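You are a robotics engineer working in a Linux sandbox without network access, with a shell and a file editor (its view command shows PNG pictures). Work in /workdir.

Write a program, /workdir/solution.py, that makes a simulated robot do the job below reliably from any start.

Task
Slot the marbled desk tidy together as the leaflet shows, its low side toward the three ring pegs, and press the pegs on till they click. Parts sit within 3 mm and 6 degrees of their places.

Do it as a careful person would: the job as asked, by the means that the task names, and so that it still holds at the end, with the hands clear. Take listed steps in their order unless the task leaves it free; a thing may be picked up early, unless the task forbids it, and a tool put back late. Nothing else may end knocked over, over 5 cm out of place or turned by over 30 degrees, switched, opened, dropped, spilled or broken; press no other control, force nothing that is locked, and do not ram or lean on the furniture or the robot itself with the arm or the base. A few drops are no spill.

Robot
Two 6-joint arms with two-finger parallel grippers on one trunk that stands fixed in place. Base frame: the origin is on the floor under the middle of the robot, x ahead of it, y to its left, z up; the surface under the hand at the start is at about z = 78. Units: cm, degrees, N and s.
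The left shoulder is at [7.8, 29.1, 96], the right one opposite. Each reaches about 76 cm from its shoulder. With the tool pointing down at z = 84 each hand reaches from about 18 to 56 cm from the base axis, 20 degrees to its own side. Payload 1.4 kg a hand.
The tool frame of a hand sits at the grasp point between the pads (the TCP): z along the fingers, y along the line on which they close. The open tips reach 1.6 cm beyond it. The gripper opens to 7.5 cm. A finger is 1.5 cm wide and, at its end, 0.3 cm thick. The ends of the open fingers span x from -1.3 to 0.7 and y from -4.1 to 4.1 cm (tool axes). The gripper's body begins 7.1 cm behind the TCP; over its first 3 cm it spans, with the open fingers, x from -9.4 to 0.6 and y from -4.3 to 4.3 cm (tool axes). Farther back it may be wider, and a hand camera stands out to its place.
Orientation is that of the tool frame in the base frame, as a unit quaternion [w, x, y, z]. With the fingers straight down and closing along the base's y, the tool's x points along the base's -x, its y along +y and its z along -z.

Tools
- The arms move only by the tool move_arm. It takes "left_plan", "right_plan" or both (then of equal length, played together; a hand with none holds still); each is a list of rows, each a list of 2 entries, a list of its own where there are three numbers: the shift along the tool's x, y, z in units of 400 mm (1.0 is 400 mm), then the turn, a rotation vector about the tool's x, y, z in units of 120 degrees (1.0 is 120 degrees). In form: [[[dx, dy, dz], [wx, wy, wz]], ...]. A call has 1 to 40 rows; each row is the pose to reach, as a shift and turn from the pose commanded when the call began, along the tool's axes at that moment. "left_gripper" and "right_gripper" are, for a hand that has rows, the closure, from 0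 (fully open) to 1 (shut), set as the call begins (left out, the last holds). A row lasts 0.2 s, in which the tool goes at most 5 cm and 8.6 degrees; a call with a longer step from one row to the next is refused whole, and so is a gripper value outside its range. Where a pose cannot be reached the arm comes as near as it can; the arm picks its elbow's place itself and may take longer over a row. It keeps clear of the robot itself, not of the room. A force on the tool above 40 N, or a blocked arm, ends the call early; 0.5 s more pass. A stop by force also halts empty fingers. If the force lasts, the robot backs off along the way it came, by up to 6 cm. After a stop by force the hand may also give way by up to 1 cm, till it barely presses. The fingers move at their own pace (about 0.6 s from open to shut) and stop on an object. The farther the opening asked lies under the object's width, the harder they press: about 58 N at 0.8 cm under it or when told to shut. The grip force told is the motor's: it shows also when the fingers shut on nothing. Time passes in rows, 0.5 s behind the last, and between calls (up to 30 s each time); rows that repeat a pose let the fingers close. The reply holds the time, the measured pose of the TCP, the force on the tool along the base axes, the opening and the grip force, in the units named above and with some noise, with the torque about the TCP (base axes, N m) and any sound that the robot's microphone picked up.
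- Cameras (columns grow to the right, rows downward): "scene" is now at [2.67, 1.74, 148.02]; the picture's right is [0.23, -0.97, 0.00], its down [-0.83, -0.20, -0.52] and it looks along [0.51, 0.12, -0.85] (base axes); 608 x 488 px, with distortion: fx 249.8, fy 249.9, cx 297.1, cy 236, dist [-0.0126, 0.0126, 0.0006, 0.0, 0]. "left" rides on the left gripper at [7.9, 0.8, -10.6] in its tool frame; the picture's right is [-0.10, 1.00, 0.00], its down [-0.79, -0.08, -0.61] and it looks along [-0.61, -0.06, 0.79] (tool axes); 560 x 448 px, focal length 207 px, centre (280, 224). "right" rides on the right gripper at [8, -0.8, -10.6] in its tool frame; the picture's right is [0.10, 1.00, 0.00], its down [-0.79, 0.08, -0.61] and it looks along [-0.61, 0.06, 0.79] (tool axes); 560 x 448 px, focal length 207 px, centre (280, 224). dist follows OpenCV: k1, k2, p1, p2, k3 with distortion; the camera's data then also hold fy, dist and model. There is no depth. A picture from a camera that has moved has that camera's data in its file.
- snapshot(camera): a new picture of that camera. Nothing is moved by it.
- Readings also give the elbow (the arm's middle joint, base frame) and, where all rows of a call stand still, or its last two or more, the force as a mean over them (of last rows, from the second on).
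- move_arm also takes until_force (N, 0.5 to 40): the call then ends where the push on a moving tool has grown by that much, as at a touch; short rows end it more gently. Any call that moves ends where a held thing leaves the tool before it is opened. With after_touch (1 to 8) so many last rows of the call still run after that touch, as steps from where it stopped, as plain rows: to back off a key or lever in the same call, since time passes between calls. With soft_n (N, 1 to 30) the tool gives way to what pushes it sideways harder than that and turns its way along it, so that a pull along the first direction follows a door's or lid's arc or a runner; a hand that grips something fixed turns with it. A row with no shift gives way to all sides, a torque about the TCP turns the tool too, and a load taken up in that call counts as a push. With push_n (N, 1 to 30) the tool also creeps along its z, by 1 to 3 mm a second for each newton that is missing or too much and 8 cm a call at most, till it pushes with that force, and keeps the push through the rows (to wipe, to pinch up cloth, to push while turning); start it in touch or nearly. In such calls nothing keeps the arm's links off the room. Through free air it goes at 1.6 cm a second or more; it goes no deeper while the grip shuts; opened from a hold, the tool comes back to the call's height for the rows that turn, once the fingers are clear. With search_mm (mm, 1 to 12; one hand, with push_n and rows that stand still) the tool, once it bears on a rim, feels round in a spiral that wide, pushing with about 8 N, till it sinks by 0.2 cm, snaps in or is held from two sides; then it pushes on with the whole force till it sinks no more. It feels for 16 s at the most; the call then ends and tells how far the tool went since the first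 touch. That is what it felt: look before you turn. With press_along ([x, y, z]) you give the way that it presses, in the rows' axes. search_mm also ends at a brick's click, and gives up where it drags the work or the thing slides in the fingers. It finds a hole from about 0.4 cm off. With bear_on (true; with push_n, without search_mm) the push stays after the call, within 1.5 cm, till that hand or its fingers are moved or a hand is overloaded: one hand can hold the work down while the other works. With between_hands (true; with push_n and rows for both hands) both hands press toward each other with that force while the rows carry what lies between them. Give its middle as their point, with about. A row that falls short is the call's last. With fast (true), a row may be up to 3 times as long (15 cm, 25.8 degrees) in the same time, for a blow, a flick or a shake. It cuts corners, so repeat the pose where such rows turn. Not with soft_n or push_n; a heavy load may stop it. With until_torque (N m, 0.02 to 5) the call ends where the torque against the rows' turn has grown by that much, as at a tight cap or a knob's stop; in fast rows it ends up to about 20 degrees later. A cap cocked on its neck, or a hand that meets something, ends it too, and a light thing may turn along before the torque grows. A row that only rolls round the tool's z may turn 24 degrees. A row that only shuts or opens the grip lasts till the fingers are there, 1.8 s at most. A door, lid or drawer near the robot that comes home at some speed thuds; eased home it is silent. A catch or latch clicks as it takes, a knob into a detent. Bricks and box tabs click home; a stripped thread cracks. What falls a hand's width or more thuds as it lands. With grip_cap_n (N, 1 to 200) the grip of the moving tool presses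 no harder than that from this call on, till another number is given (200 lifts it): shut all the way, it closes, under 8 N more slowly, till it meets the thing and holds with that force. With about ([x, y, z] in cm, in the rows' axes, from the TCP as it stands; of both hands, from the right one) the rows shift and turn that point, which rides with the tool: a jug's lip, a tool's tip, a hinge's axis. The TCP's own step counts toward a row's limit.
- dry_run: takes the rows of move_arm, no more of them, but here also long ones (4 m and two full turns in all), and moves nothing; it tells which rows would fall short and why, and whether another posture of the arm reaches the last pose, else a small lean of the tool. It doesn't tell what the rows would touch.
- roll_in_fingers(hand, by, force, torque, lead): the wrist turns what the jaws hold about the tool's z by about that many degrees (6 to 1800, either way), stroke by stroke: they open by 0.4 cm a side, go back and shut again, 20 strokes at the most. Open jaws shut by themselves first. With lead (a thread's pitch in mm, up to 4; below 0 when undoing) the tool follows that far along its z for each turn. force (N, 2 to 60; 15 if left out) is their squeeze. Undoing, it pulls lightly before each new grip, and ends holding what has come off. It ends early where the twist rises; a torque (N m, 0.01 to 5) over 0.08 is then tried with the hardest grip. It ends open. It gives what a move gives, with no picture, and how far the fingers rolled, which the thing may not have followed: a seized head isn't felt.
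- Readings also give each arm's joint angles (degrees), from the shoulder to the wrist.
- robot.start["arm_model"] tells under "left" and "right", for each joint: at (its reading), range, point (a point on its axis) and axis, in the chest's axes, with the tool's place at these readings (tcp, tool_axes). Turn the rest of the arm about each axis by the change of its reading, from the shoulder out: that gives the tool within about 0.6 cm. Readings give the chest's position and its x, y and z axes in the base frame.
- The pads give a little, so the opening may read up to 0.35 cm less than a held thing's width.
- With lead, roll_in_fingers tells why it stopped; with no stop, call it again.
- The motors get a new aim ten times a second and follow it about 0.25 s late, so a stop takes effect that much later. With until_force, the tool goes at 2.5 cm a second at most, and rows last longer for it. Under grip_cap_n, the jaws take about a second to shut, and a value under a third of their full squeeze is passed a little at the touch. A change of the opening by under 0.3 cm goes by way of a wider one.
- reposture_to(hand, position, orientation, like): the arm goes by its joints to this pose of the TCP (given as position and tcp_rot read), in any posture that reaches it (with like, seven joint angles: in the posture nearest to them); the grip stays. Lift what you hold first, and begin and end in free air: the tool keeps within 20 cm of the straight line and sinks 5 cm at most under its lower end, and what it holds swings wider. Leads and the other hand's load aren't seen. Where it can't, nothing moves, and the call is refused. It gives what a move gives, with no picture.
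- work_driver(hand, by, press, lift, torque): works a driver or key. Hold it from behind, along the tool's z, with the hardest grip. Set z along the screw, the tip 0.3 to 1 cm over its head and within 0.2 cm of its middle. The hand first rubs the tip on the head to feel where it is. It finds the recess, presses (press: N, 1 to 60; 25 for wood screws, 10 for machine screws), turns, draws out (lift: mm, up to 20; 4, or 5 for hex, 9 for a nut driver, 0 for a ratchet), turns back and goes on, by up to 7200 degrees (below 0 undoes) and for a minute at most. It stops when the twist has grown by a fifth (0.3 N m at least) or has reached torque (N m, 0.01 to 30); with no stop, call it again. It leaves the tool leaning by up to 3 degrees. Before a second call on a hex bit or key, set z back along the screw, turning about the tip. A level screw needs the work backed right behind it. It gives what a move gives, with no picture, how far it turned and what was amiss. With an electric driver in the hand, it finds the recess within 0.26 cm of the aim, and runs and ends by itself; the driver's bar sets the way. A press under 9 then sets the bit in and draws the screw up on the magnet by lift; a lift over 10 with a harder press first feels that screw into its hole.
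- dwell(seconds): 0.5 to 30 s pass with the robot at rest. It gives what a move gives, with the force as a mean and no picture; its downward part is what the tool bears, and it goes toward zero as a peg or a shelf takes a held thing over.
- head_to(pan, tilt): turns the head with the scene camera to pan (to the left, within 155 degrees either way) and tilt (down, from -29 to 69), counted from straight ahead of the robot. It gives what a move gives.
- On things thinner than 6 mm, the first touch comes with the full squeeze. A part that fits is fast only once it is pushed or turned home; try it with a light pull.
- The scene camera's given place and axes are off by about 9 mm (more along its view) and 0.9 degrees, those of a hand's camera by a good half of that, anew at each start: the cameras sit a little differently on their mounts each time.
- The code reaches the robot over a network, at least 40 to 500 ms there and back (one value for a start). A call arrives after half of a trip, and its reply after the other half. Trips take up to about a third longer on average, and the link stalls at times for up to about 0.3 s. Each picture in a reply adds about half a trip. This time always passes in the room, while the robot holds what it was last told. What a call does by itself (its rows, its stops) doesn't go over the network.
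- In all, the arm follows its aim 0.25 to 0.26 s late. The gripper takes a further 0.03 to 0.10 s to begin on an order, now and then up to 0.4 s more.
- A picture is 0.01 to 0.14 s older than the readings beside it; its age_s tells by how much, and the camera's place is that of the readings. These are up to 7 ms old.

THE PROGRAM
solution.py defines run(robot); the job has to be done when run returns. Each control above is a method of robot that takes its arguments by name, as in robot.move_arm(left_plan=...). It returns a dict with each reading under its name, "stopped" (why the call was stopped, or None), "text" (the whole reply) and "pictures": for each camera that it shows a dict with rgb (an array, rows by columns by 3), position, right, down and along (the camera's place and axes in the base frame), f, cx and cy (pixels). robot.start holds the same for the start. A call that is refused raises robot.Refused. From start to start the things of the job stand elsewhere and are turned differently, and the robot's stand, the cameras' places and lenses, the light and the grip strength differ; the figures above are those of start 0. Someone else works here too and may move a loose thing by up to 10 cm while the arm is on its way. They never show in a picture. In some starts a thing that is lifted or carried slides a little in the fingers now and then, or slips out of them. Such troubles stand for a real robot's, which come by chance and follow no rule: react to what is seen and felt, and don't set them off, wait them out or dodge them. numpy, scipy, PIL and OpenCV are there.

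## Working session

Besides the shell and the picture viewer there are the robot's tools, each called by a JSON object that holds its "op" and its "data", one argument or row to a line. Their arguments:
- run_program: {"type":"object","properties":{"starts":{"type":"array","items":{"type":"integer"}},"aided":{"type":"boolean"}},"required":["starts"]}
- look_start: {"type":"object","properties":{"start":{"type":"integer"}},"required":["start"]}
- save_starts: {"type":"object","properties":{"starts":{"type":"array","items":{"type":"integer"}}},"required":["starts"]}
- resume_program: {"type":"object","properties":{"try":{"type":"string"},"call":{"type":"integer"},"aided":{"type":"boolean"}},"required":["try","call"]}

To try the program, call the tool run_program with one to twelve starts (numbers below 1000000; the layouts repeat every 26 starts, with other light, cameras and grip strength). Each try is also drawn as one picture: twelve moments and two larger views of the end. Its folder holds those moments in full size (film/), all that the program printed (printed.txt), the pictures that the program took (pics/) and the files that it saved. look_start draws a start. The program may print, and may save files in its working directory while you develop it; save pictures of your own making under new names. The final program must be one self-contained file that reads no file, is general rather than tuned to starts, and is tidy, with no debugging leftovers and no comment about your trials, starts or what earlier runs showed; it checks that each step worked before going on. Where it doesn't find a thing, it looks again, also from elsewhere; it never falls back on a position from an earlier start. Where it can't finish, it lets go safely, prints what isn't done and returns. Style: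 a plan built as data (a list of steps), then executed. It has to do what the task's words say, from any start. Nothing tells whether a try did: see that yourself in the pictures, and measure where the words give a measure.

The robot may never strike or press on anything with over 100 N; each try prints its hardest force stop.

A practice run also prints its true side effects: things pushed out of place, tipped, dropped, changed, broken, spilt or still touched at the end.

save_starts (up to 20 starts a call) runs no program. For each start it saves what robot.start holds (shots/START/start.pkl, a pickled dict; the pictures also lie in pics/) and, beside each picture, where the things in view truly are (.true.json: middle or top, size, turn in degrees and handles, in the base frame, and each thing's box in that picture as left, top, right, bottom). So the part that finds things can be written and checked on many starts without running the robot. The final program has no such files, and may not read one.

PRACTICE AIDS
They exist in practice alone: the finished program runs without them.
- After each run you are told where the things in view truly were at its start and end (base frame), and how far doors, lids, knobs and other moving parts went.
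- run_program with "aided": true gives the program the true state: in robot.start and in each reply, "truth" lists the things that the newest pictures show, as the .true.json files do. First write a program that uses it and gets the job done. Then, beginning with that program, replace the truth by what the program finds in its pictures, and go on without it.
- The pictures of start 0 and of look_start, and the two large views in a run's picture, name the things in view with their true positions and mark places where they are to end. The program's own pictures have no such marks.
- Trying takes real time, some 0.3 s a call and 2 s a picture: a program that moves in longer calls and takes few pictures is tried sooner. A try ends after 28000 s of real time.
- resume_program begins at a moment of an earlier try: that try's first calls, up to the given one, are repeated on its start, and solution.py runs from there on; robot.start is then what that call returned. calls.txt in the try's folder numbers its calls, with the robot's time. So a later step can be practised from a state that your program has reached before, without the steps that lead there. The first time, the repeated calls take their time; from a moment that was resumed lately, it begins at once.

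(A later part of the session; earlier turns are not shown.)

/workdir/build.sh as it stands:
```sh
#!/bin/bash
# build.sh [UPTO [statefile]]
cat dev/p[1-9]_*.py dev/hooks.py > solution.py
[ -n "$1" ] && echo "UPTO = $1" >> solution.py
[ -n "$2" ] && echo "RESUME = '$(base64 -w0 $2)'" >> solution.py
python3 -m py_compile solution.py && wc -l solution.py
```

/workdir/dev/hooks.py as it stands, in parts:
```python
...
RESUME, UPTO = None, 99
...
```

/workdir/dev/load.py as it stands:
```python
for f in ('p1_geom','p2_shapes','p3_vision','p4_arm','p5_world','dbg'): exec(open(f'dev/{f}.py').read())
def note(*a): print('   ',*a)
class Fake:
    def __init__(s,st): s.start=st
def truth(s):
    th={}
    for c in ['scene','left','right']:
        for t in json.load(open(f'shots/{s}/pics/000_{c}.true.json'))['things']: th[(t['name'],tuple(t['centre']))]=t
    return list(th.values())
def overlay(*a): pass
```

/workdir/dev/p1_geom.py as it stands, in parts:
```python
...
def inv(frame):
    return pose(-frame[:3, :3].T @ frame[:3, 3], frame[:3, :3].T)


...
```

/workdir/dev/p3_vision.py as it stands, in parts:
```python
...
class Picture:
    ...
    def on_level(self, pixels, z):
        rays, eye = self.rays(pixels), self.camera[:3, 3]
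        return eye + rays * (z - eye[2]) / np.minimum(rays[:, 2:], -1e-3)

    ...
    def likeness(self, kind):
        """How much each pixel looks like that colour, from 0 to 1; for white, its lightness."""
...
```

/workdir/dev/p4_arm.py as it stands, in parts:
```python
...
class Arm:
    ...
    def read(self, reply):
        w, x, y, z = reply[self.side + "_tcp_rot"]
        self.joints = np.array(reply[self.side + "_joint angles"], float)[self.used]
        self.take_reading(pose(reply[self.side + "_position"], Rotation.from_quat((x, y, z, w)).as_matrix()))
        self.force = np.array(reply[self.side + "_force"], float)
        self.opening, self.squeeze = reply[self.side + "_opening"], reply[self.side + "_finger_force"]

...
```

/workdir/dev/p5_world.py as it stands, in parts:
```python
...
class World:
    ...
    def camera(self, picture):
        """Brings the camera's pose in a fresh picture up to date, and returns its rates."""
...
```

```bash
cd /workdir && grep -E 'HOVER|TOUCH|CORNER|DOWN|SIDE|=====|REPLY|held|real' runs/013_start0/log.txt
```

```text
 40    0 ===== 3 fit_long ['yellow']
 54   80 held yellow panel 0.67 98 17 24 [ 0.02  0.01 -0.01 -0.03  0.05 -0.36]
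 56   83 held yellow panel 0.57 82 13 24 [ 0.02  0.01  0.01  0.14 -0.16 -0.  ]
 58   85 HOVER 0 [-0.57 -0.    0.75 -0.41  4.17  0.37]
 59   87 TOUCH [-0.43  0.1   0.23  0.34  3.66  0.06] [2.7 0.3 0.4]
 60   87 held yellow panel 0.77 98 12 24 [ 0.02 -0.    0.   -0.   -0.11 -0.06]
 60   87 CORNER [-0.33  0.03  0.22  0.34  3.65 -0.  ] [2.7 0.3 0.4]
 62   91 held yellow panel 0.78 77 15 24 [-0.    0.   -0.   -0.03  0.02  0.02]
 62   91 DOWN [ 0.15  0.02 -0.1  -0.06  0.84  0.11] [3.  1.6 4.8]
 63   91 SIDE 0.57 12 [-0.15  0.   -0.11 -0.01  0.4  -0.02]
 66   95 held yellow panel 0.56 81 12 24 [-0.01  0.01 -0.    0.05  0.04 -0.02]
 67   97 HOVER 0.1 [-0.63  0.11  0.83 -0.24  4.02  0.13]
 68   99 TOUCH [-0.51  0.12  0.11 -0.14  4.19  0.04] [-5.1  0.4 -0.1]
 69   99 held yellow panel 0.76 96 12 24 [ 0.02 -0.01  0.   -0.03 -0.12 -0.06]
 69   99 CORNER [-0.39  0.06  0.14  0.02  4.2   0.01] [-5.1  0.4 -0.1]
 71  103 held yellow panel 0.72 71 13 24 [ 0.   -0.   -0.01 -0.06  0.02  0.01]
 71  103 DOWN [ 0.16  0.02 -0.09  0.09  0.42  0.22] [0.4 2.6 4.4]
 72  103 SIDE 0.67 14 [-0.15  0.01 -0.03 -0.01  0.5  -0.02]
 75  107 held yellow panel 0.64 92 12 24 [-0.01 -0.    0.   -0.01  0.02  0.02]
 76  109 HOVER -0.1 [-0.59 -0.13  0.87 -0.25  4.22 -0.28]
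 77  110 TOUCH [-0.42 -0.03  0.2   0.2   3.93  0.02] [5.2 0.5 0. ]
 78  110 held yellow panel 0.79 102 14 24 [ 0.02  0.    0.01  0.02 -0.13  0.02]
 78  110 CORNER [-0.34  0.03  0.23  0.32  3.82  0.17] [5.2 0.5 0. ]
 80  115 held yellow panel 0.77 77 15 24 [-0.    0.01 -0.    0.02  0.03  0.04]
 80  115 DOWN [ 0.16  0.03 -0.08 -0.01  0.69  0.32] [1.4 1.8 3.4]
 81  115 SIDE 0.76 16 [-0.15  0.01 -0.08 -0.01  1.04 -0.02]
 84  118 held yellow panel 0.65 94 14 24 [-0.01 -0.01 -0.   -0.03  0.03 -0.  ]
 85  120 HOVER 0.05 [-0.61  0.09  0.83  0.12  4.15 -0.06]
 86  122 TOUCH [-0.57  0.07  0.14 -0.01  4.12  0.07] [-0.1  0.2  0.7]
 87  122 held yellow panel 0.78 102 15 24 [ 0.02  0.    0.    0.04 -0.09 -0.01]
 87  122 CORNER [-0.47  0.04  0.18  0.12  4.1   0.  ] [-0.1  0.2  0.7]
 89  126 held yellow panel 0.76 76 14 24 [ 0.   -0.   -0.   -0.07 -0.01  0.  ]
 89  126 DOWN [ 0.18  0.03 -0.07 -0.39  0.22  0.26] [0.7 1.2 6.9]
 90  126 SIDE 0.57 13 [-0.13  0.01 -0.01 -0.01  0.26 -0.01]
 93  130 held yellow panel 0.58 84 12 24 [-0.01  0.01  0.    0.07 -0.01  0.02]
 94  132 HOVER -0.05 [-0.63 -0.05  0.96  0.04  3.74 -0.08]
 95  134 TOUCH [-0.46  0.03  0.12  0.19  4.17 -0.28] [0.2 1.3 0.5]
 96  134 held yellow panel 0.77 99 12 24 [-0.   -0.   -0.   -0.03  0.03 -0.  ]
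 96  134 CORNER [-0.37  0.03  0.15  0.31  4.14 -0.17] [0.2 1.3 0.5]
 98  138 held yellow panel 0.78 78 16 24 [ 0.01  0.01 -0.01  0.01  0.    0.03]
 98  138 DOWN [ 0.17  0.06 -0.09 -0.11  0.45  0.47] [0.7 1.7 5.2]
 99  138 SIDE 0.59 13 [-0.13  0.01 -0.08 -0.01  0.19 -0.01]
102  142 held yellow panel 0.68 99 14 24 [-0.01 -0.01 -0.   -0.03  0.03 -0.01]
106  146 HOVER 0.15 [-0.55  0.09  0.79 -0.08  4.05 -0.09]
107  148 TOUCH [-0.43  0.2   0.31  0.14  3.78 -0.04] [-1.4  0.   0.6]
108  148 held yellow panel 0.76 101 13 24 [-0.    0.   -0.    0.03  0.02 -0.03]
108  148 CORNER [-0.29  0.09  0.31  0.24  3.85 -0.19] [-1.4  0.   0.6]
111  151 held yellow panel 0.62 90 12 24 [ 0.02 -0.01 -0.   -0.02 -0.08  0.  ]
112  153 HOVER -0.15 [-0.68 -0.12  0.81 -0.03  4.16  0.08]
113  154 TOUCH [-0.26  0.03  0.26  0.38  3.56 -0.14] [-0.3  0.5  1.7]
114  154 held yellow panel 0.80 106 14 24 [-0.    0.    0.    0.02 -0.   -0.  ]
114  154 CORNER [-0.2   0.03  0.3   0.44  3.54 -0.15] [-0.3  0.5  1.7]
117  158 held yellow panel 0.65 94 12 24 [-0.01 -0.   -0.    0.04  0.04 -0.02]
119  160 HOVER 0 [-0.54 -0.04  0.85 -0.03  3.9   0.12]
120  162 TOUCH [-0.44  0.07  0.26  0.    3.79  0.13] [-0.4  0.5  0.5]
121  162 held yellow panel 0.77 102 14 24 [-0.    0.   -0.    0.02  0.02 -0.02]
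121  162 CORNER [-0.32  0.02  0.26  0.05  3.88  0.11] [-0.4  0.5  0.5]
123  166 held yellow panel 0.77 77 13 24 [-0.    0.   -0.01 -0.06  0.04  0.02]
123  166 DOWN [ 0.16  0.02 -0.11 -0.17  0.62  0.13] [-3.8  0.8  4.4]
124  166 SIDE 0.73 16 [-0.14  0.01 -0.06 -0.01  0.88 -0.02]
127  170 held yellow panel 0.65 93 14 24 [-0.03  0.01 -0.    0.06  0.12  0.06]
128  172 HOVER 0.1 [-0.61  0.11  0.82 -0.22  4.27  0.07]
129  174 TOUCH [-0.51  0.11  0.17  0.16  4.03 -0.01] [3.7 0.8 0.1]
130  174 held yellow panel 0.77 98 12 24 [ 0.02 -0.01  0.01 -0.03 -0.15 -0.06]
130  174 CORNER [-0.41  0.05  0.18  0.1   3.93 -0.08] [3.7 0.8 0.1]
132  178 held yellow panel 0.74 73 13 24 [-0.   -0.   -0.01 -0.03  0.04  0.01]
132  178 DOWN [ 0.15  0.02 -0.12 -0.26  0.75  0.09] [2.  0.7 3.5]
133  178 SIDE 0.68 15 [-0.15  0.   -0.12 -0.01  0.59 -0.02]
136  182 held yellow panel 0.62 90 12 24 [ 0.02 -0.    0.    0.01 -0.11  0.02]
137  184 HOVER -0.1 [-0.59 -0.13  0.78 -0.38  4.14  0.09]
138  185 TOUCH [-0.38  0.    0.23  0.38  3.94 -0.03] [0.  0.7 0.6]
139  185 held yellow panel 0.77 101 12 24 [ 0.01  0.    0.    0.03 -0.04  0.01]
139  185 CORNER [-0.28  0.03  0.25  0.45  3.91  0.06] [0.  0.7 0.6]
141  190 held yellow panel 0.69 67 13 24 [-0.   -0.   -0.   -0.01  0.02 -0.02]
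141  190 DOWN [ 0.19  0.02 -0.1   0.02  0.13  0.22] [1.4 2.5 5.7]
142  190 SIDE 0.68 15 [-0.17  0.   -0.09 -0.    0.29 -0.02]
146  195 real time 376.20390248298645 cpu 22.469903965
```

```bash
cd /workdir
cat > dev/t13.py <<'E'
exec(open('dev/load.py').read())
def note(*a): pass
crops=[]
for s in range(26):
    st=pickle.load(open(f'shots/{s}/start.pkl','rb')); TT=truth(s); T={t['name']:t for t in TT}
    pegs=np.array([t['centre'] for t in TT if t['name']=='ring peg']); r=T['panel board']['centre']
    p=Picture(st['pictures']['scene']); out=[]
    for c in('orange','purple'):
        n,lab,stats,cen=cv2.connectedComponentsWithStats((p.likeness(c)>.5).astype(np.uint8))
        for i in range(1,n):
            w=p.on_level(cen[i],79.4)[0]; d=np.linalg.norm(w-p.camera[:3,3]); z=(inv(p.camera)@np.r_[w,1])[2]
            area=stats[i,4]*(z/p.f[0])**2*z/d
            if area>.7 and abs(w[0]-r[0])<26 and -35<w[1]-r[1]<50:
                e=np.linalg.norm(pegs[:,:2]-w[:2],axis=1).min()
                out.append('%s%s a%.1f (%.0f,%.0f)'%('*' if e<3.5 else '',c[0],area,w[0]-r[0],w[1]-r[1]))
    print(s,' | '.join(out), [ (np.round(q[:2]-r[:2]).tolist(),q[2]) for q in pegs if q[2]<79])
E
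python3 dev/t13.py
```

```text
0 *o a4.2 (12,-6) | o a0.8 (-2,8) | o a9.3 (-2,-1) | *o a1.6 (-13,-13) | p a6.6 (25,48) | p a1.0 (25,-6) | *p a2.0 (-11,-8) []
1 *o a5.1 (-6,-16) | *o a2.5 (-13,-5) | *p a2.0 (8,-19) []
2 o a7.0 (-2,-1) | o a0.7 (-3,4) | *o a2.5 (-13,4) | p a0.9 (26,1) | p a0.9 (23,-3) | *p a2.3 (-15,-13) []
3 o a4.0 (-4,1) | *o a2.4 (-12,-9) | *o a1.7 (-13,-16) | p a0.7 (25,0) | p a0.9 (23,-4) []
4 *o a2.5 (15,11) | o a1.4 (-1,1) | o a0.9 (-2,2) | *o a2.6 (-7,-15) | *p a1.0 (-2,-13) []
5 *o a4.4 (12,-4) | o a9.6 (-1,1) | *o a3.3 (4,-13) | p a3.7 (23,50) | p a0.7 (24,-3) | *p a2.1 (-11,-4) []
6 *o a3.0 (-3,-13) | o a3.3 (-3,1) | *o a4.0 (-8,-11) []
7 o a2.2 (20,-7) | o a0.8 (4,3) | o a10.8 (-2,-0) | o a0.7 (-4,5) | *o a2.2 (-14,1) | *o a3.3 (-12,-15) | p a0.7 (22,-4) | *p a1.9 (-12,-8) []
8 *o a3.3 (11,9) | *o a4.0 (8,-0) | o a5.9 (0,4) | o a6.7 (-1,-0) | p a1.0 (25,-1) | *p a2.7 (-9,-2) []
9 o a5.0 (-4,1) | *o a5.3 (-9,-3) | *p a1.6 (12,-2) []
10 o a1.2 (20,-9) | o a2.5 (-4,8) | o a1.4 (-3,5) | o a2.3 (-6,0) | *o a2.6 (-13,8) | *o a2.4 (-13,-7) | p a0.9 (22,-6) | *p a1.3 (9,-16) []
11 *o a4.7 (6,-16) | o a0.7 (-6,2) | *o a4.4 (-8,-17) | p a4.5 (21,47) | p a0.7 (24,-1) | p a2.0 (26,-15) | *p a2.5 (-13,14) []
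12 *o a4.7 (13,-14) | *o a5.2 (6,-18) | o a2.6 (-1,-1) | o a1.7 (-2,8) | o a1.1 (-2,3) | o a1.3 (-3,-2) | p a0.9 (26,-6) | *p a1.4 (12,-6) []
13 o a2.8 (-3,1) | o a0.8 (-1,0) | *o a4.7 (-4,-13) | *p a1.3 (11,-9) []
14 o a1.2 (4,1) | o a5.8 (-0,1) | o a0.9 (-1,5) | *o a2.3 (-11,5) | *o a2.1 (-12,-8) | *p a1.1 (13,-1) [([11.0, -2.0], np.float64(78.9))]
15 o a9.3 (-1,-3) | *o a1.6 (-14,-16) | p a0.8 (23,-7) | *p a2.2 (-15,1) []
16 o a0.7 (21,-8) | o a0.7 (-3,10) | o a4.5 (-3,1) | *o a2.6 (-12,13) | *o a4.4 (-8,-13) | *p a1.7 (11,-11) []
17 o a2.2 (20,-3) | o a8.7 (-1,0) | o a6.8 (0,5) | *o a2.4 (-12,-7) | *o a2.2 (-13,1) | p a4.9 (26,-10) | p a0.8 (26,4) | p a1.1 (23,-0) []
18 *o a3.9 (8,-8) | *o a4.2 (8,-15) | o a2.0 (-3,10) | o a3.1 (-2,6) | o a0.9 (-5,2) | *p a1.5 (12,-13) []
19 o a2.0 (21,-8) | o a1.1 (1,9) | o a1.7 (2,4) | o a6.0 (-3,4) | o a2.1 (-4,9) | o a1.0 (-2,-1) | o a4.1 (-6,1) | *o a3.6 (-13,0) | *o a5.4 (-5,-18) | p a5.0 (23,48) | p a0.7 (23,-5) | *p a0.7 (10,2) [([-12.0, 1.0], np.float64(78.8))]
20 *o a3.9 (12,-4) | o a9.9 (-1,6) | o a8.7 (-3,1) | o a1.2 (-3,10) | o a1.1 (-5,10) | *o a4.5 (-9,-10) | *p a1.3 (-0,-15) []
21 *o a2.6 (-11,11) | *o a2.3 (-14,-8) | *p a1.7 (-12,-17) []
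22 o a2.1 (-4,0) | o a0.8 (-4,-10) | *o a3.0 (-2,-15) | *o a1.8 (-15,-4) | p a5.5 (22,47) | p a0.7 (22,-6) | *p a1.0 (10,-16) []
23 o a2.6 (-1,5) | o a2.0 (1,1) | o a1.0 (-1,1) | *o a6.1 (-2,-15) | *o a2.4 (-11,-13) | p a0.9 (26,-6) | *p a1.0 (2,-15) []
24 *o a1.8 (13,-15) | o a0.9 (5,4) | o a6.6 (-1,-0) | o a0.8 (-0,9) | o a2.4 (-1,4) | *o a2.4 (-11,-4) | *p a1.4 (13,3) [([11.0, -14.0], np.float64(78.8))]
25 o a1.5 (17,48) | o a2.5 (-3,-1) | *o a3.0 (-8,-18) | *o a2.0 (-13,-5) | *p a2.1 (-13,-12) []
```

```bash
cd /workdir && ls -la . dev runs && cat build.sh
```

```text
.:
total 440
drwxr-xr-x  8 agent agent   4096 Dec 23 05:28 .
drwxr-xr-x 22 root  root    4096 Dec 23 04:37 ..
drwxr-xr-x  2 agent agent   4096 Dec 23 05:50 __pycache__
-rwxr-xr-x  1 agent agent    256 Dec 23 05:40 build.sh
drwxr-xr-x  2 agent agent   4096 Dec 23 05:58 dev
drwxr-xr-x  2 agent agent   4096 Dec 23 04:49 pics
drwxr-xr-x 15 agent agent   4096 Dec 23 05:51 runs
drwxr-xr-x 28 agent agent   4096 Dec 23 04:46 shots
-rw-r--r--  1 agent agent 402701 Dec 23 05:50 solution.py
drwxr-xr-x  3 agent agent   4096 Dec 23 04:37 start0
-rw-r--r--  1 agent agent   1012 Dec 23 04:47 tt.py

dev:
total 276
drwxr-xr-x 2 agent agent   4096 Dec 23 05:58 .
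drwxr-xr-x 8 agent agent   4096 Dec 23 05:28 ..
-rw-r--r-- 1 agent agent    966 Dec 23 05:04 dbg.py
-rw-r--r-- 1 agent agent   1137 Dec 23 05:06 e1.py
-rw-r--r-- 1 agent agent    599 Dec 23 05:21 e2.py
-rw-r--r-- 1 agent agent   2825 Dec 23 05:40 hooks.py
-rw-r--r-- 1 agent agent 112877 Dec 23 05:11 kin.pkl
-rw-r--r-- 1 agent agent   4084 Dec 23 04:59 lib0.py
-rw-r--r-- 1 agent agent    414 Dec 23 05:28 load.py
-rw-r--r-- 1 agent agent    869 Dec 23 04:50 mont.py
-rw-r--r-- 1 agent agent    261 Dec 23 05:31 ov.py
-rw-r--r-- 1 agent agent   2061 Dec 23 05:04 p1_geom.py
-rw-r--r-- 1 agent agent   7694 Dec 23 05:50 p2_shapes.py
-rw-r--r-- 1 agent agent  17393 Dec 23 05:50 p3_vision.py
-rw-r--r-- 1 agent agent   8674 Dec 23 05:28 p4_arm.py
-rw-r--r-- 1 agent agent   8436 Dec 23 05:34 p5_world.py
-rw-r--r-- 1 agent agent  14285 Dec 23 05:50 p6_skills.py
-rw-r--r-- 1 agent agent   1274 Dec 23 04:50 t1.py
-rw-r--r-- 1 agent agent    496 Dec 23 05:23 t10.py
-rw-r--r-- 1 agent agent    908 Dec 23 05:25 t11.py
-rw-r--r-- 1 agent agent   1302 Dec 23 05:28 t12.py
-rw-r--r-- 1 agent agent    969 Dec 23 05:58 t13.py
-rw-r--r-- 1 agent agent   2550 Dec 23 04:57 t2.py
-rw-r--r-- 1 agent agent   1487 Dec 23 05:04 t3.py
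-rw-r--r-- 1 agent agent   1384 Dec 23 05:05 t4.py
-rw-r--r-- 1 agent agent   2846 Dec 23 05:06 t5.py
-rw-r--r-- 1 agent agent   2563 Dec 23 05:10 t6.py
-rw-r--r-- 1 agent agent   2315 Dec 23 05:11 t7.py
-rw-r--r-- 1 agent agent   1150 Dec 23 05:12 t8.py
-rw-r--r-- 1 agent agent    844 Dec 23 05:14 t9.py

runs:
total 60
drwxr-xr-x 15 agent agent 4096 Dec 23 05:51 .
drwxr-xr-x  8 agent agent 4096 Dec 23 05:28 ..
drwxr-xr-x  3 agent agent 4096 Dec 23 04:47 003_start1
drwxr-xr-x  4 agent agent 4096 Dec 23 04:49 004_start0
drwxr-xr-x  4 agent agent 4096 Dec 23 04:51 005_start0
drwxr-xr-x  4 agent agent 4096 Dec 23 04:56 006_start0
drwxr-xr-x  4 agent agent 4096 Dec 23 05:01 007_start0
drwxr-xr-x  4 agent agent 4096 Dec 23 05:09 008_start0
drwxr-xr-x  4 agent agent 4096 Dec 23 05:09 008_start12
drwxr-xr-x  4 agent agent 4096 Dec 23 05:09 008_start18
drwxr-xr-x  4 agent agent 4096 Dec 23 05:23 009_start0
drwxr-xr-x  4 agent agent 4096 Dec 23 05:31 010_start0
drwxr-xr-x  4 agent agent 4096 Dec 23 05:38 011_start0
drwxr-xr-x  4 agent agent 4096 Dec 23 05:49 012_start0
drwxr-xr-x  4 agent agent 4096 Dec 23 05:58 013_start0
#!/bin/bash
# build.sh [UPTO [statefile]]
cat dev/p[1-9]_*.py dev/hooks.py > solution.py
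[ -n "$1" ] && echo "UPTO = $1" >> solution.py
[ -n "$2" ] && echo "RESUME = '$(base64 -w0 $2)'" >> solution.py
python3 -m py_compile solution.py && wc -l solution.py
```

```bash
cd /workdir && cat dev/p1_geom.py dev/p2_shapes.py
```

```text
"""Builds the marbled desk tidy: three long panels, four cross panels, three ring pegs.

The arms' readings are several degrees off, so every part is measured in the pictures of the
hand cameras, by fitting a model of its edges, and the hands are steered by what is measured.
Lengths are in cm, angles in degrees, and poses are 4 x 4 matrices.
"""
import cv2
import numpy as np
from scipy.spatial.transform import Rotation

# ---------------------------------------------------------------- poses

RAD = np.pi / 180


def turn(vector):
    return cv2.Rodrigues(np.asarray(vector, float) * RAD)[0]


def turn_of(matrix):
    return Rotation.from_matrix(matrix[:3, :3]).as_rotvec(degrees=True)


def pose(position=(0, 0, 0), rotation=None):
    out = np.eye(4)
    out[:3, 3] = position
    if rotation is not None:
        out[:3, :3] = rotation
    return out


def shift(x=0.0, y=0.0, z=0.0):
    return pose((x, y, z))


def spin(x=0.0, y=0.0, z=0.0):
    return pose(rotation=turn((x, y, z)))


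def step(six):
    return pose(six[:3], turn(six[3:]))


def six_of(frame):
    return np.r_[frame[:3, 3], turn_of(frame)]


def inv(frame):
    return pose(-frame[:3, :3].T @ frame[:3, 3], frame[:3, :3].T)


def apply(frame, points):
    return np.asarray(points, float) @ frame[:3, :3].T + frame[:3, 3]


def flat(x, y, z, yaw):
    return pose((x, y, z), turn((0, 0, yaw)))


def yaw_of(frame):
    return np.arctan2(frame[1, 0], frame[0, 0]) / RAD


def wrap(angle):
    return (angle + 180) % 360 - 180


def unit(vectors):
    return vectors / np.maximum(np.linalg.norm(vectors, axis=-1, keepdims=True), 1e-9)


def cross_matrix(v):
    return np.array([[0, -v[2], v[1]], [v[2], 0, -v[0]], [-v[1], v[0], 0]])


def adjoint(frame):
    """Carries a small step (shift, turn) given in this frame's axes into its parent's."""
    out = np.zeros((6, 6))
    out[:3, :3] = out[3:, 3:] = frame[:3, :3]
    out[:3, 3:] = cross_matrix(frame[:3, 3]) @ frame[:3, :3] * RAD
    return out


def spread(*sigmas):
    return np.diag(np.square(np.array(sigmas, float)))


# ---------------------------------------------------------------- the kit

THICK = 0.5                                   # of every panel
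SLOT = 0.61                                   # width of slots and grooves
CHAMFER = 0.2
LONG_HALF, CROSS_HALF = 8.0, 5.4
LONG_SLOTS = (-6.6, -2.2, 2.2, 6.6)
LONG_SLOT_FLOOR, CROSS_SLOT_DEPTH = 3.1, 2.45
CROSS_SLOTS = (-4.2, 0.0, 4.2)
HEIGHT = {"blue": 8.7, "yellow": 7.2, "pink": 5.7, "teal": 6.5}     # at the panel's middle
CROSS_SLOPE = 1.5 / 4.2
BASE_HALF, BASE_HEIGHT = (9.0, 8.0), 1.5      # the base's frame lies on its top face
GROOVE_Y = {"blue": 5.4, "yellow": 1.2, "pink": -3.0}
GROOVE_HALF, GROOVE_DEPTH = 8.04, 0.7
STUD_X, STUD_Y, STUD_RADIUS, STUD_HEIGHT = (-4.4, 0.0, 4.4), -6.2, 0.3, 0.55
PEG_RADIUS, PEG_HEIGHT = 0.9, 2.2
BOARD_HALF, BOARD_HEIGHT = (9.5, 18.5), 0.9   # the rack's frame lies on its board
RACK_Y = tuple(15.8 - 4.4 * i for i in range(7))
RAIL_HALF, RAIL_HEIGHT, RAIL_GAP, RAIL_THICK = 4.0, 2.0, 0.7, 0.8


class Shape:
    """Edges to look for, and convex blocks that hide what lies behind them.

    An edge is (start, end, normal of one face, normal of the other, colour). With two equal
    normals it is a marking on a face, and they point away from the named colour.
    """

    def __init__(self, edges=(), blocks=(), rounds=()):
        self.edges, self.blocks, self.rounds = list(edges), list(blocks), list(rounds)

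    def __add__(self, other):
        return Shape(self.edges + other.edges, self.blocks + other.blocks, self.rounds + other.rounds)


def block(x, y, z, slope=0.0):
    """Six half-spaces (n, d), n . p <= d; the top may rise along x."""
    return np.array([[-1, 0, 0, -x[0]], [1, 0, 0, x[1]], [0, -1, 0, -y[0]], [0, 1, 0, y[1]],
                     [0, 0, -1, -z[0]], [-slope, 0, 1, z[1]]], float)


def prism_edges(outline, y, colour):
    """The edges of an anticlockwise outline in x and z that is drawn out between two y."""
    points = np.array([(x, 0, z) for x, z in outline], float)
    along = unit(np.roll(points, -1, 0) - points)
    normals = np.c_[along[:, 2], np.zeros(len(points)), -along[:, 0]]
    edges = []
    for i, point in enumerate(points):
        following = points[(i + 1) % len(points)]
        for level, face in zip(y, (-1, 1)):
            edges.append((point + (0, level, 0), following + (0, level, 0), normals[i], (0, face, 0), colour))
        if np.cross(along[i - 1], along[i])[1] < 0:
            edges.append((point + (0, y[0], 0), point + (0, y[1], 0), normals[i - 1], normals[i], colour))
    return edges


def box(x, y, z, colour=None):
    outline = [(x[0], z[0]), (x[1], z[0]), (x[1], z[1]), (x[0], z[1])]
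    return Shape(prism_edges(outline, y, colour) if colour else [], [block(x, y, z)])


def slot_outline(x, mouth, floor):
    """One slot, passed from -x to +x if it opens downward, else from +x to -x."""
    way = np.sign(floor - mouth)
    half = [(SLOT / 2 + CHAMFER, mouth), (SLOT / 2, mouth + way * CHAMFER), (SLOT / 2, floor)]
    return [(x - way * dx, z) for dx, z in half] + [(x + way * dx, z) for dx, z in half[::-1]]


def teeth(half, slots):
    ends = [-half] + [x + side * SLOT / 2 for x in slots for side in (-1, 1)] + [half]
    return list(zip(ends[::2], ends[1::2]))


def panel_shape(colour):
    """A panel's frame lies in the middle of its lower edge; a cross panel is high at +x."""
    y, top = (-THICK / 2, THICK / 2), HEIGHT[colour]
    if colour == "teal":
        half = CROSS_HALF
        outline = [(-half, 0)] + [p for x in CROSS_SLOTS for p in slot_outline(x, 0, CROSS_SLOT_DEPTH)]
        outline += [(half, 0), (half, top + half * CROSS_SLOPE), (-half, top - half * CROSS_SLOPE)]
        blocks = [block((-half, half), y, (CROSS_SLOT_DEPTH, top), CROSS_SLOPE)]
        blocks += [block(x, y, (0, CROSS_SLOT_DEPTH)) for x in teeth(half, CROSS_SLOTS)]
    else:
        half = LONG_HALF
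        outline = [(-half, 0), (half, 0), (half, top)]
        outline += [p for x in LONG_SLOTS[::-1] for p in slot_outline(x, top, LONG_SLOT_FLOOR)] + [(-half, top)]
        blocks = [block((-half, half), y, (0, LONG_SLOT_FLOOR))]
        blocks += [block(x, y, (LONG_SLOT_FLOOR, top)) for x in teeth(half, LONG_SLOTS)]
    return Shape(prism_edges(outline, y, colour), blocks)


def held_shape(colour):
    """A panel as the hand that holds it sees it: nearly edge on, so that the creases across its rim count."""
    shape = panel_shape(colour)
    lengthwise = [edge for edge in shape.edges if edge[0][1] == edge[1][1]]
    across = [(start + (0, 0.07, 0), end - (0, 0.07, 0), one, other, "crease")
              for start, end, one, other, _ in shape.edges if start[1] != end[1]]
    return Shape(lengthwise + across, shape.blocks)


def marking(x, y, colour, inside):
    """A rectangle on the plane z = 0 with the colour inside it or outside it."""
    corners = np.array([(x[0], y[0], 0), (x[1], y[0], 0), (x[1], y[1], 0), (x[0], y[1], 0)], float)
    outward = np.array([(0, -1, 0), (1, 0, 0), (0, 1, 0), (-1, 0, 0)], float) * (1 if inside else -1)
    return Shape([(corners[i], corners[(i + 1) % 4], outward[i], outward[i], colour) for i in range(4)])


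def base_shape(free_grooves, free_studs):
    x, y = (-BASE_HALF[0], BASE_HALF[0]), (-BASE_HALF[1], BASE_HALF[1])
    shape = marking(x, y, "rim", True) + box(x, y, (-BASE_HEIGHT, -0.05))
    for colour in free_grooves:
        middle = GROOVE_Y[colour]
        shape += marking((-GROOVE_HALF, GROOVE_HALF), (middle - SLOT / 2, middle + SLOT / 2), "white", False)
    for stud in free_studs:
        shape += Shape(rounds=[((stud, STUD_Y, 0), ((STUD_RADIUS, 0), (STUD_RADIUS, STUD_HEIGHT - 0.2)), "brass")])
    return shape


def rack_shape():
    x, y = (-BOARD_HALF[0], BOARD_HALF[0]), (-BOARD_HALF[1], BOARD_HALF[1])
    shape = box(x, y, (-BOARD_HEIGHT, 0), "wood")
    for middle in RACK_Y:
        for near in (middle + RAIL_GAP / 2, middle - RAIL_GAP / 2 - RAIL_THICK):
            shape += box((-RAIL_HALF, RAIL_HALF), (near, near + RAIL_THICK), (0, RAIL_HEIGHT))
    return shape


def peg_shape(colour):
    """A peg's frame lies in the middle of its foot."""
    profile = ((PEG_RADIUS, 0), (PEG_RADIUS, PEG_HEIGHT - 0.4), (PEG_RADIUS - 0.4, PEG_HEIGHT))
    inner = PEG_RADIUS * 0.7
    return Shape(blocks=[block((-inner, inner), (-inner, inner), (0, PEG_HEIGHT - 0.2))],
                 rounds=[((0, 0, 0), profile, colour)])


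# A finger in the tool's axes, y counted outward from its pad: its outer front edge and the pad's rear edge.
FINGER_FRONT = np.array([(0.75, 0.18, 1.07), (0.75, 0.40, -0.13), (0.75, 0.58, -1.23),
                         (0.75, 1.06, -2.43), (0.75, 1.66, -3.83), (0.75, 2.24, -5.23)])
FINGER_REAR = np.array([(-1.30, 0, 0.77), (-2.19, 0, -0.43), (-3.13, 0, -1.93), (-3.98, 0, -3.23)])
FINGER_END = np.array([(0.4, 0, 1.57), (-0.4, 0, 1.57)])
FINGER_ROOT = np.array([(0.75, 2.6, -6.2), (0.75, 2.6, -7.1), (-5.0, 0, -7.1)])
TIP = 1.6


def finger(points, opening, side):
    return (points + (0, opening / 2, 0)) * (1, side, 1)


def fingers_shape(opening):
    edges = []
    for side in (-1, 1):
        for line, normal in ((FINGER_FRONT, (0, side, 0)), (FINGER_REAR, (0, -side, 0)), (FINGER_END, (0, -side, 1))):
            points = finger(line, opening, side)
            edges += [(a, b, normal, normal, "dark") for a, b in zip(points, points[1:])]
    return Shape(edges)


def gripper_shape(opening):
    """What a gripper and its wrist hide from another camera."""
    wide = opening / 2
    return (box((-2.2, 0.9), (-wide - 0.7, wide + 0.7), (-1, TIP + 0.1)) + box((-5, 0.9), (-wide - 2.3, wide + 2.3), (-7, -1))
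            + box((-9.5, 2), (-5, 5), (-26, -7)) + box((2, 10.5), (-3, 3), (-14, -8.5)))
```

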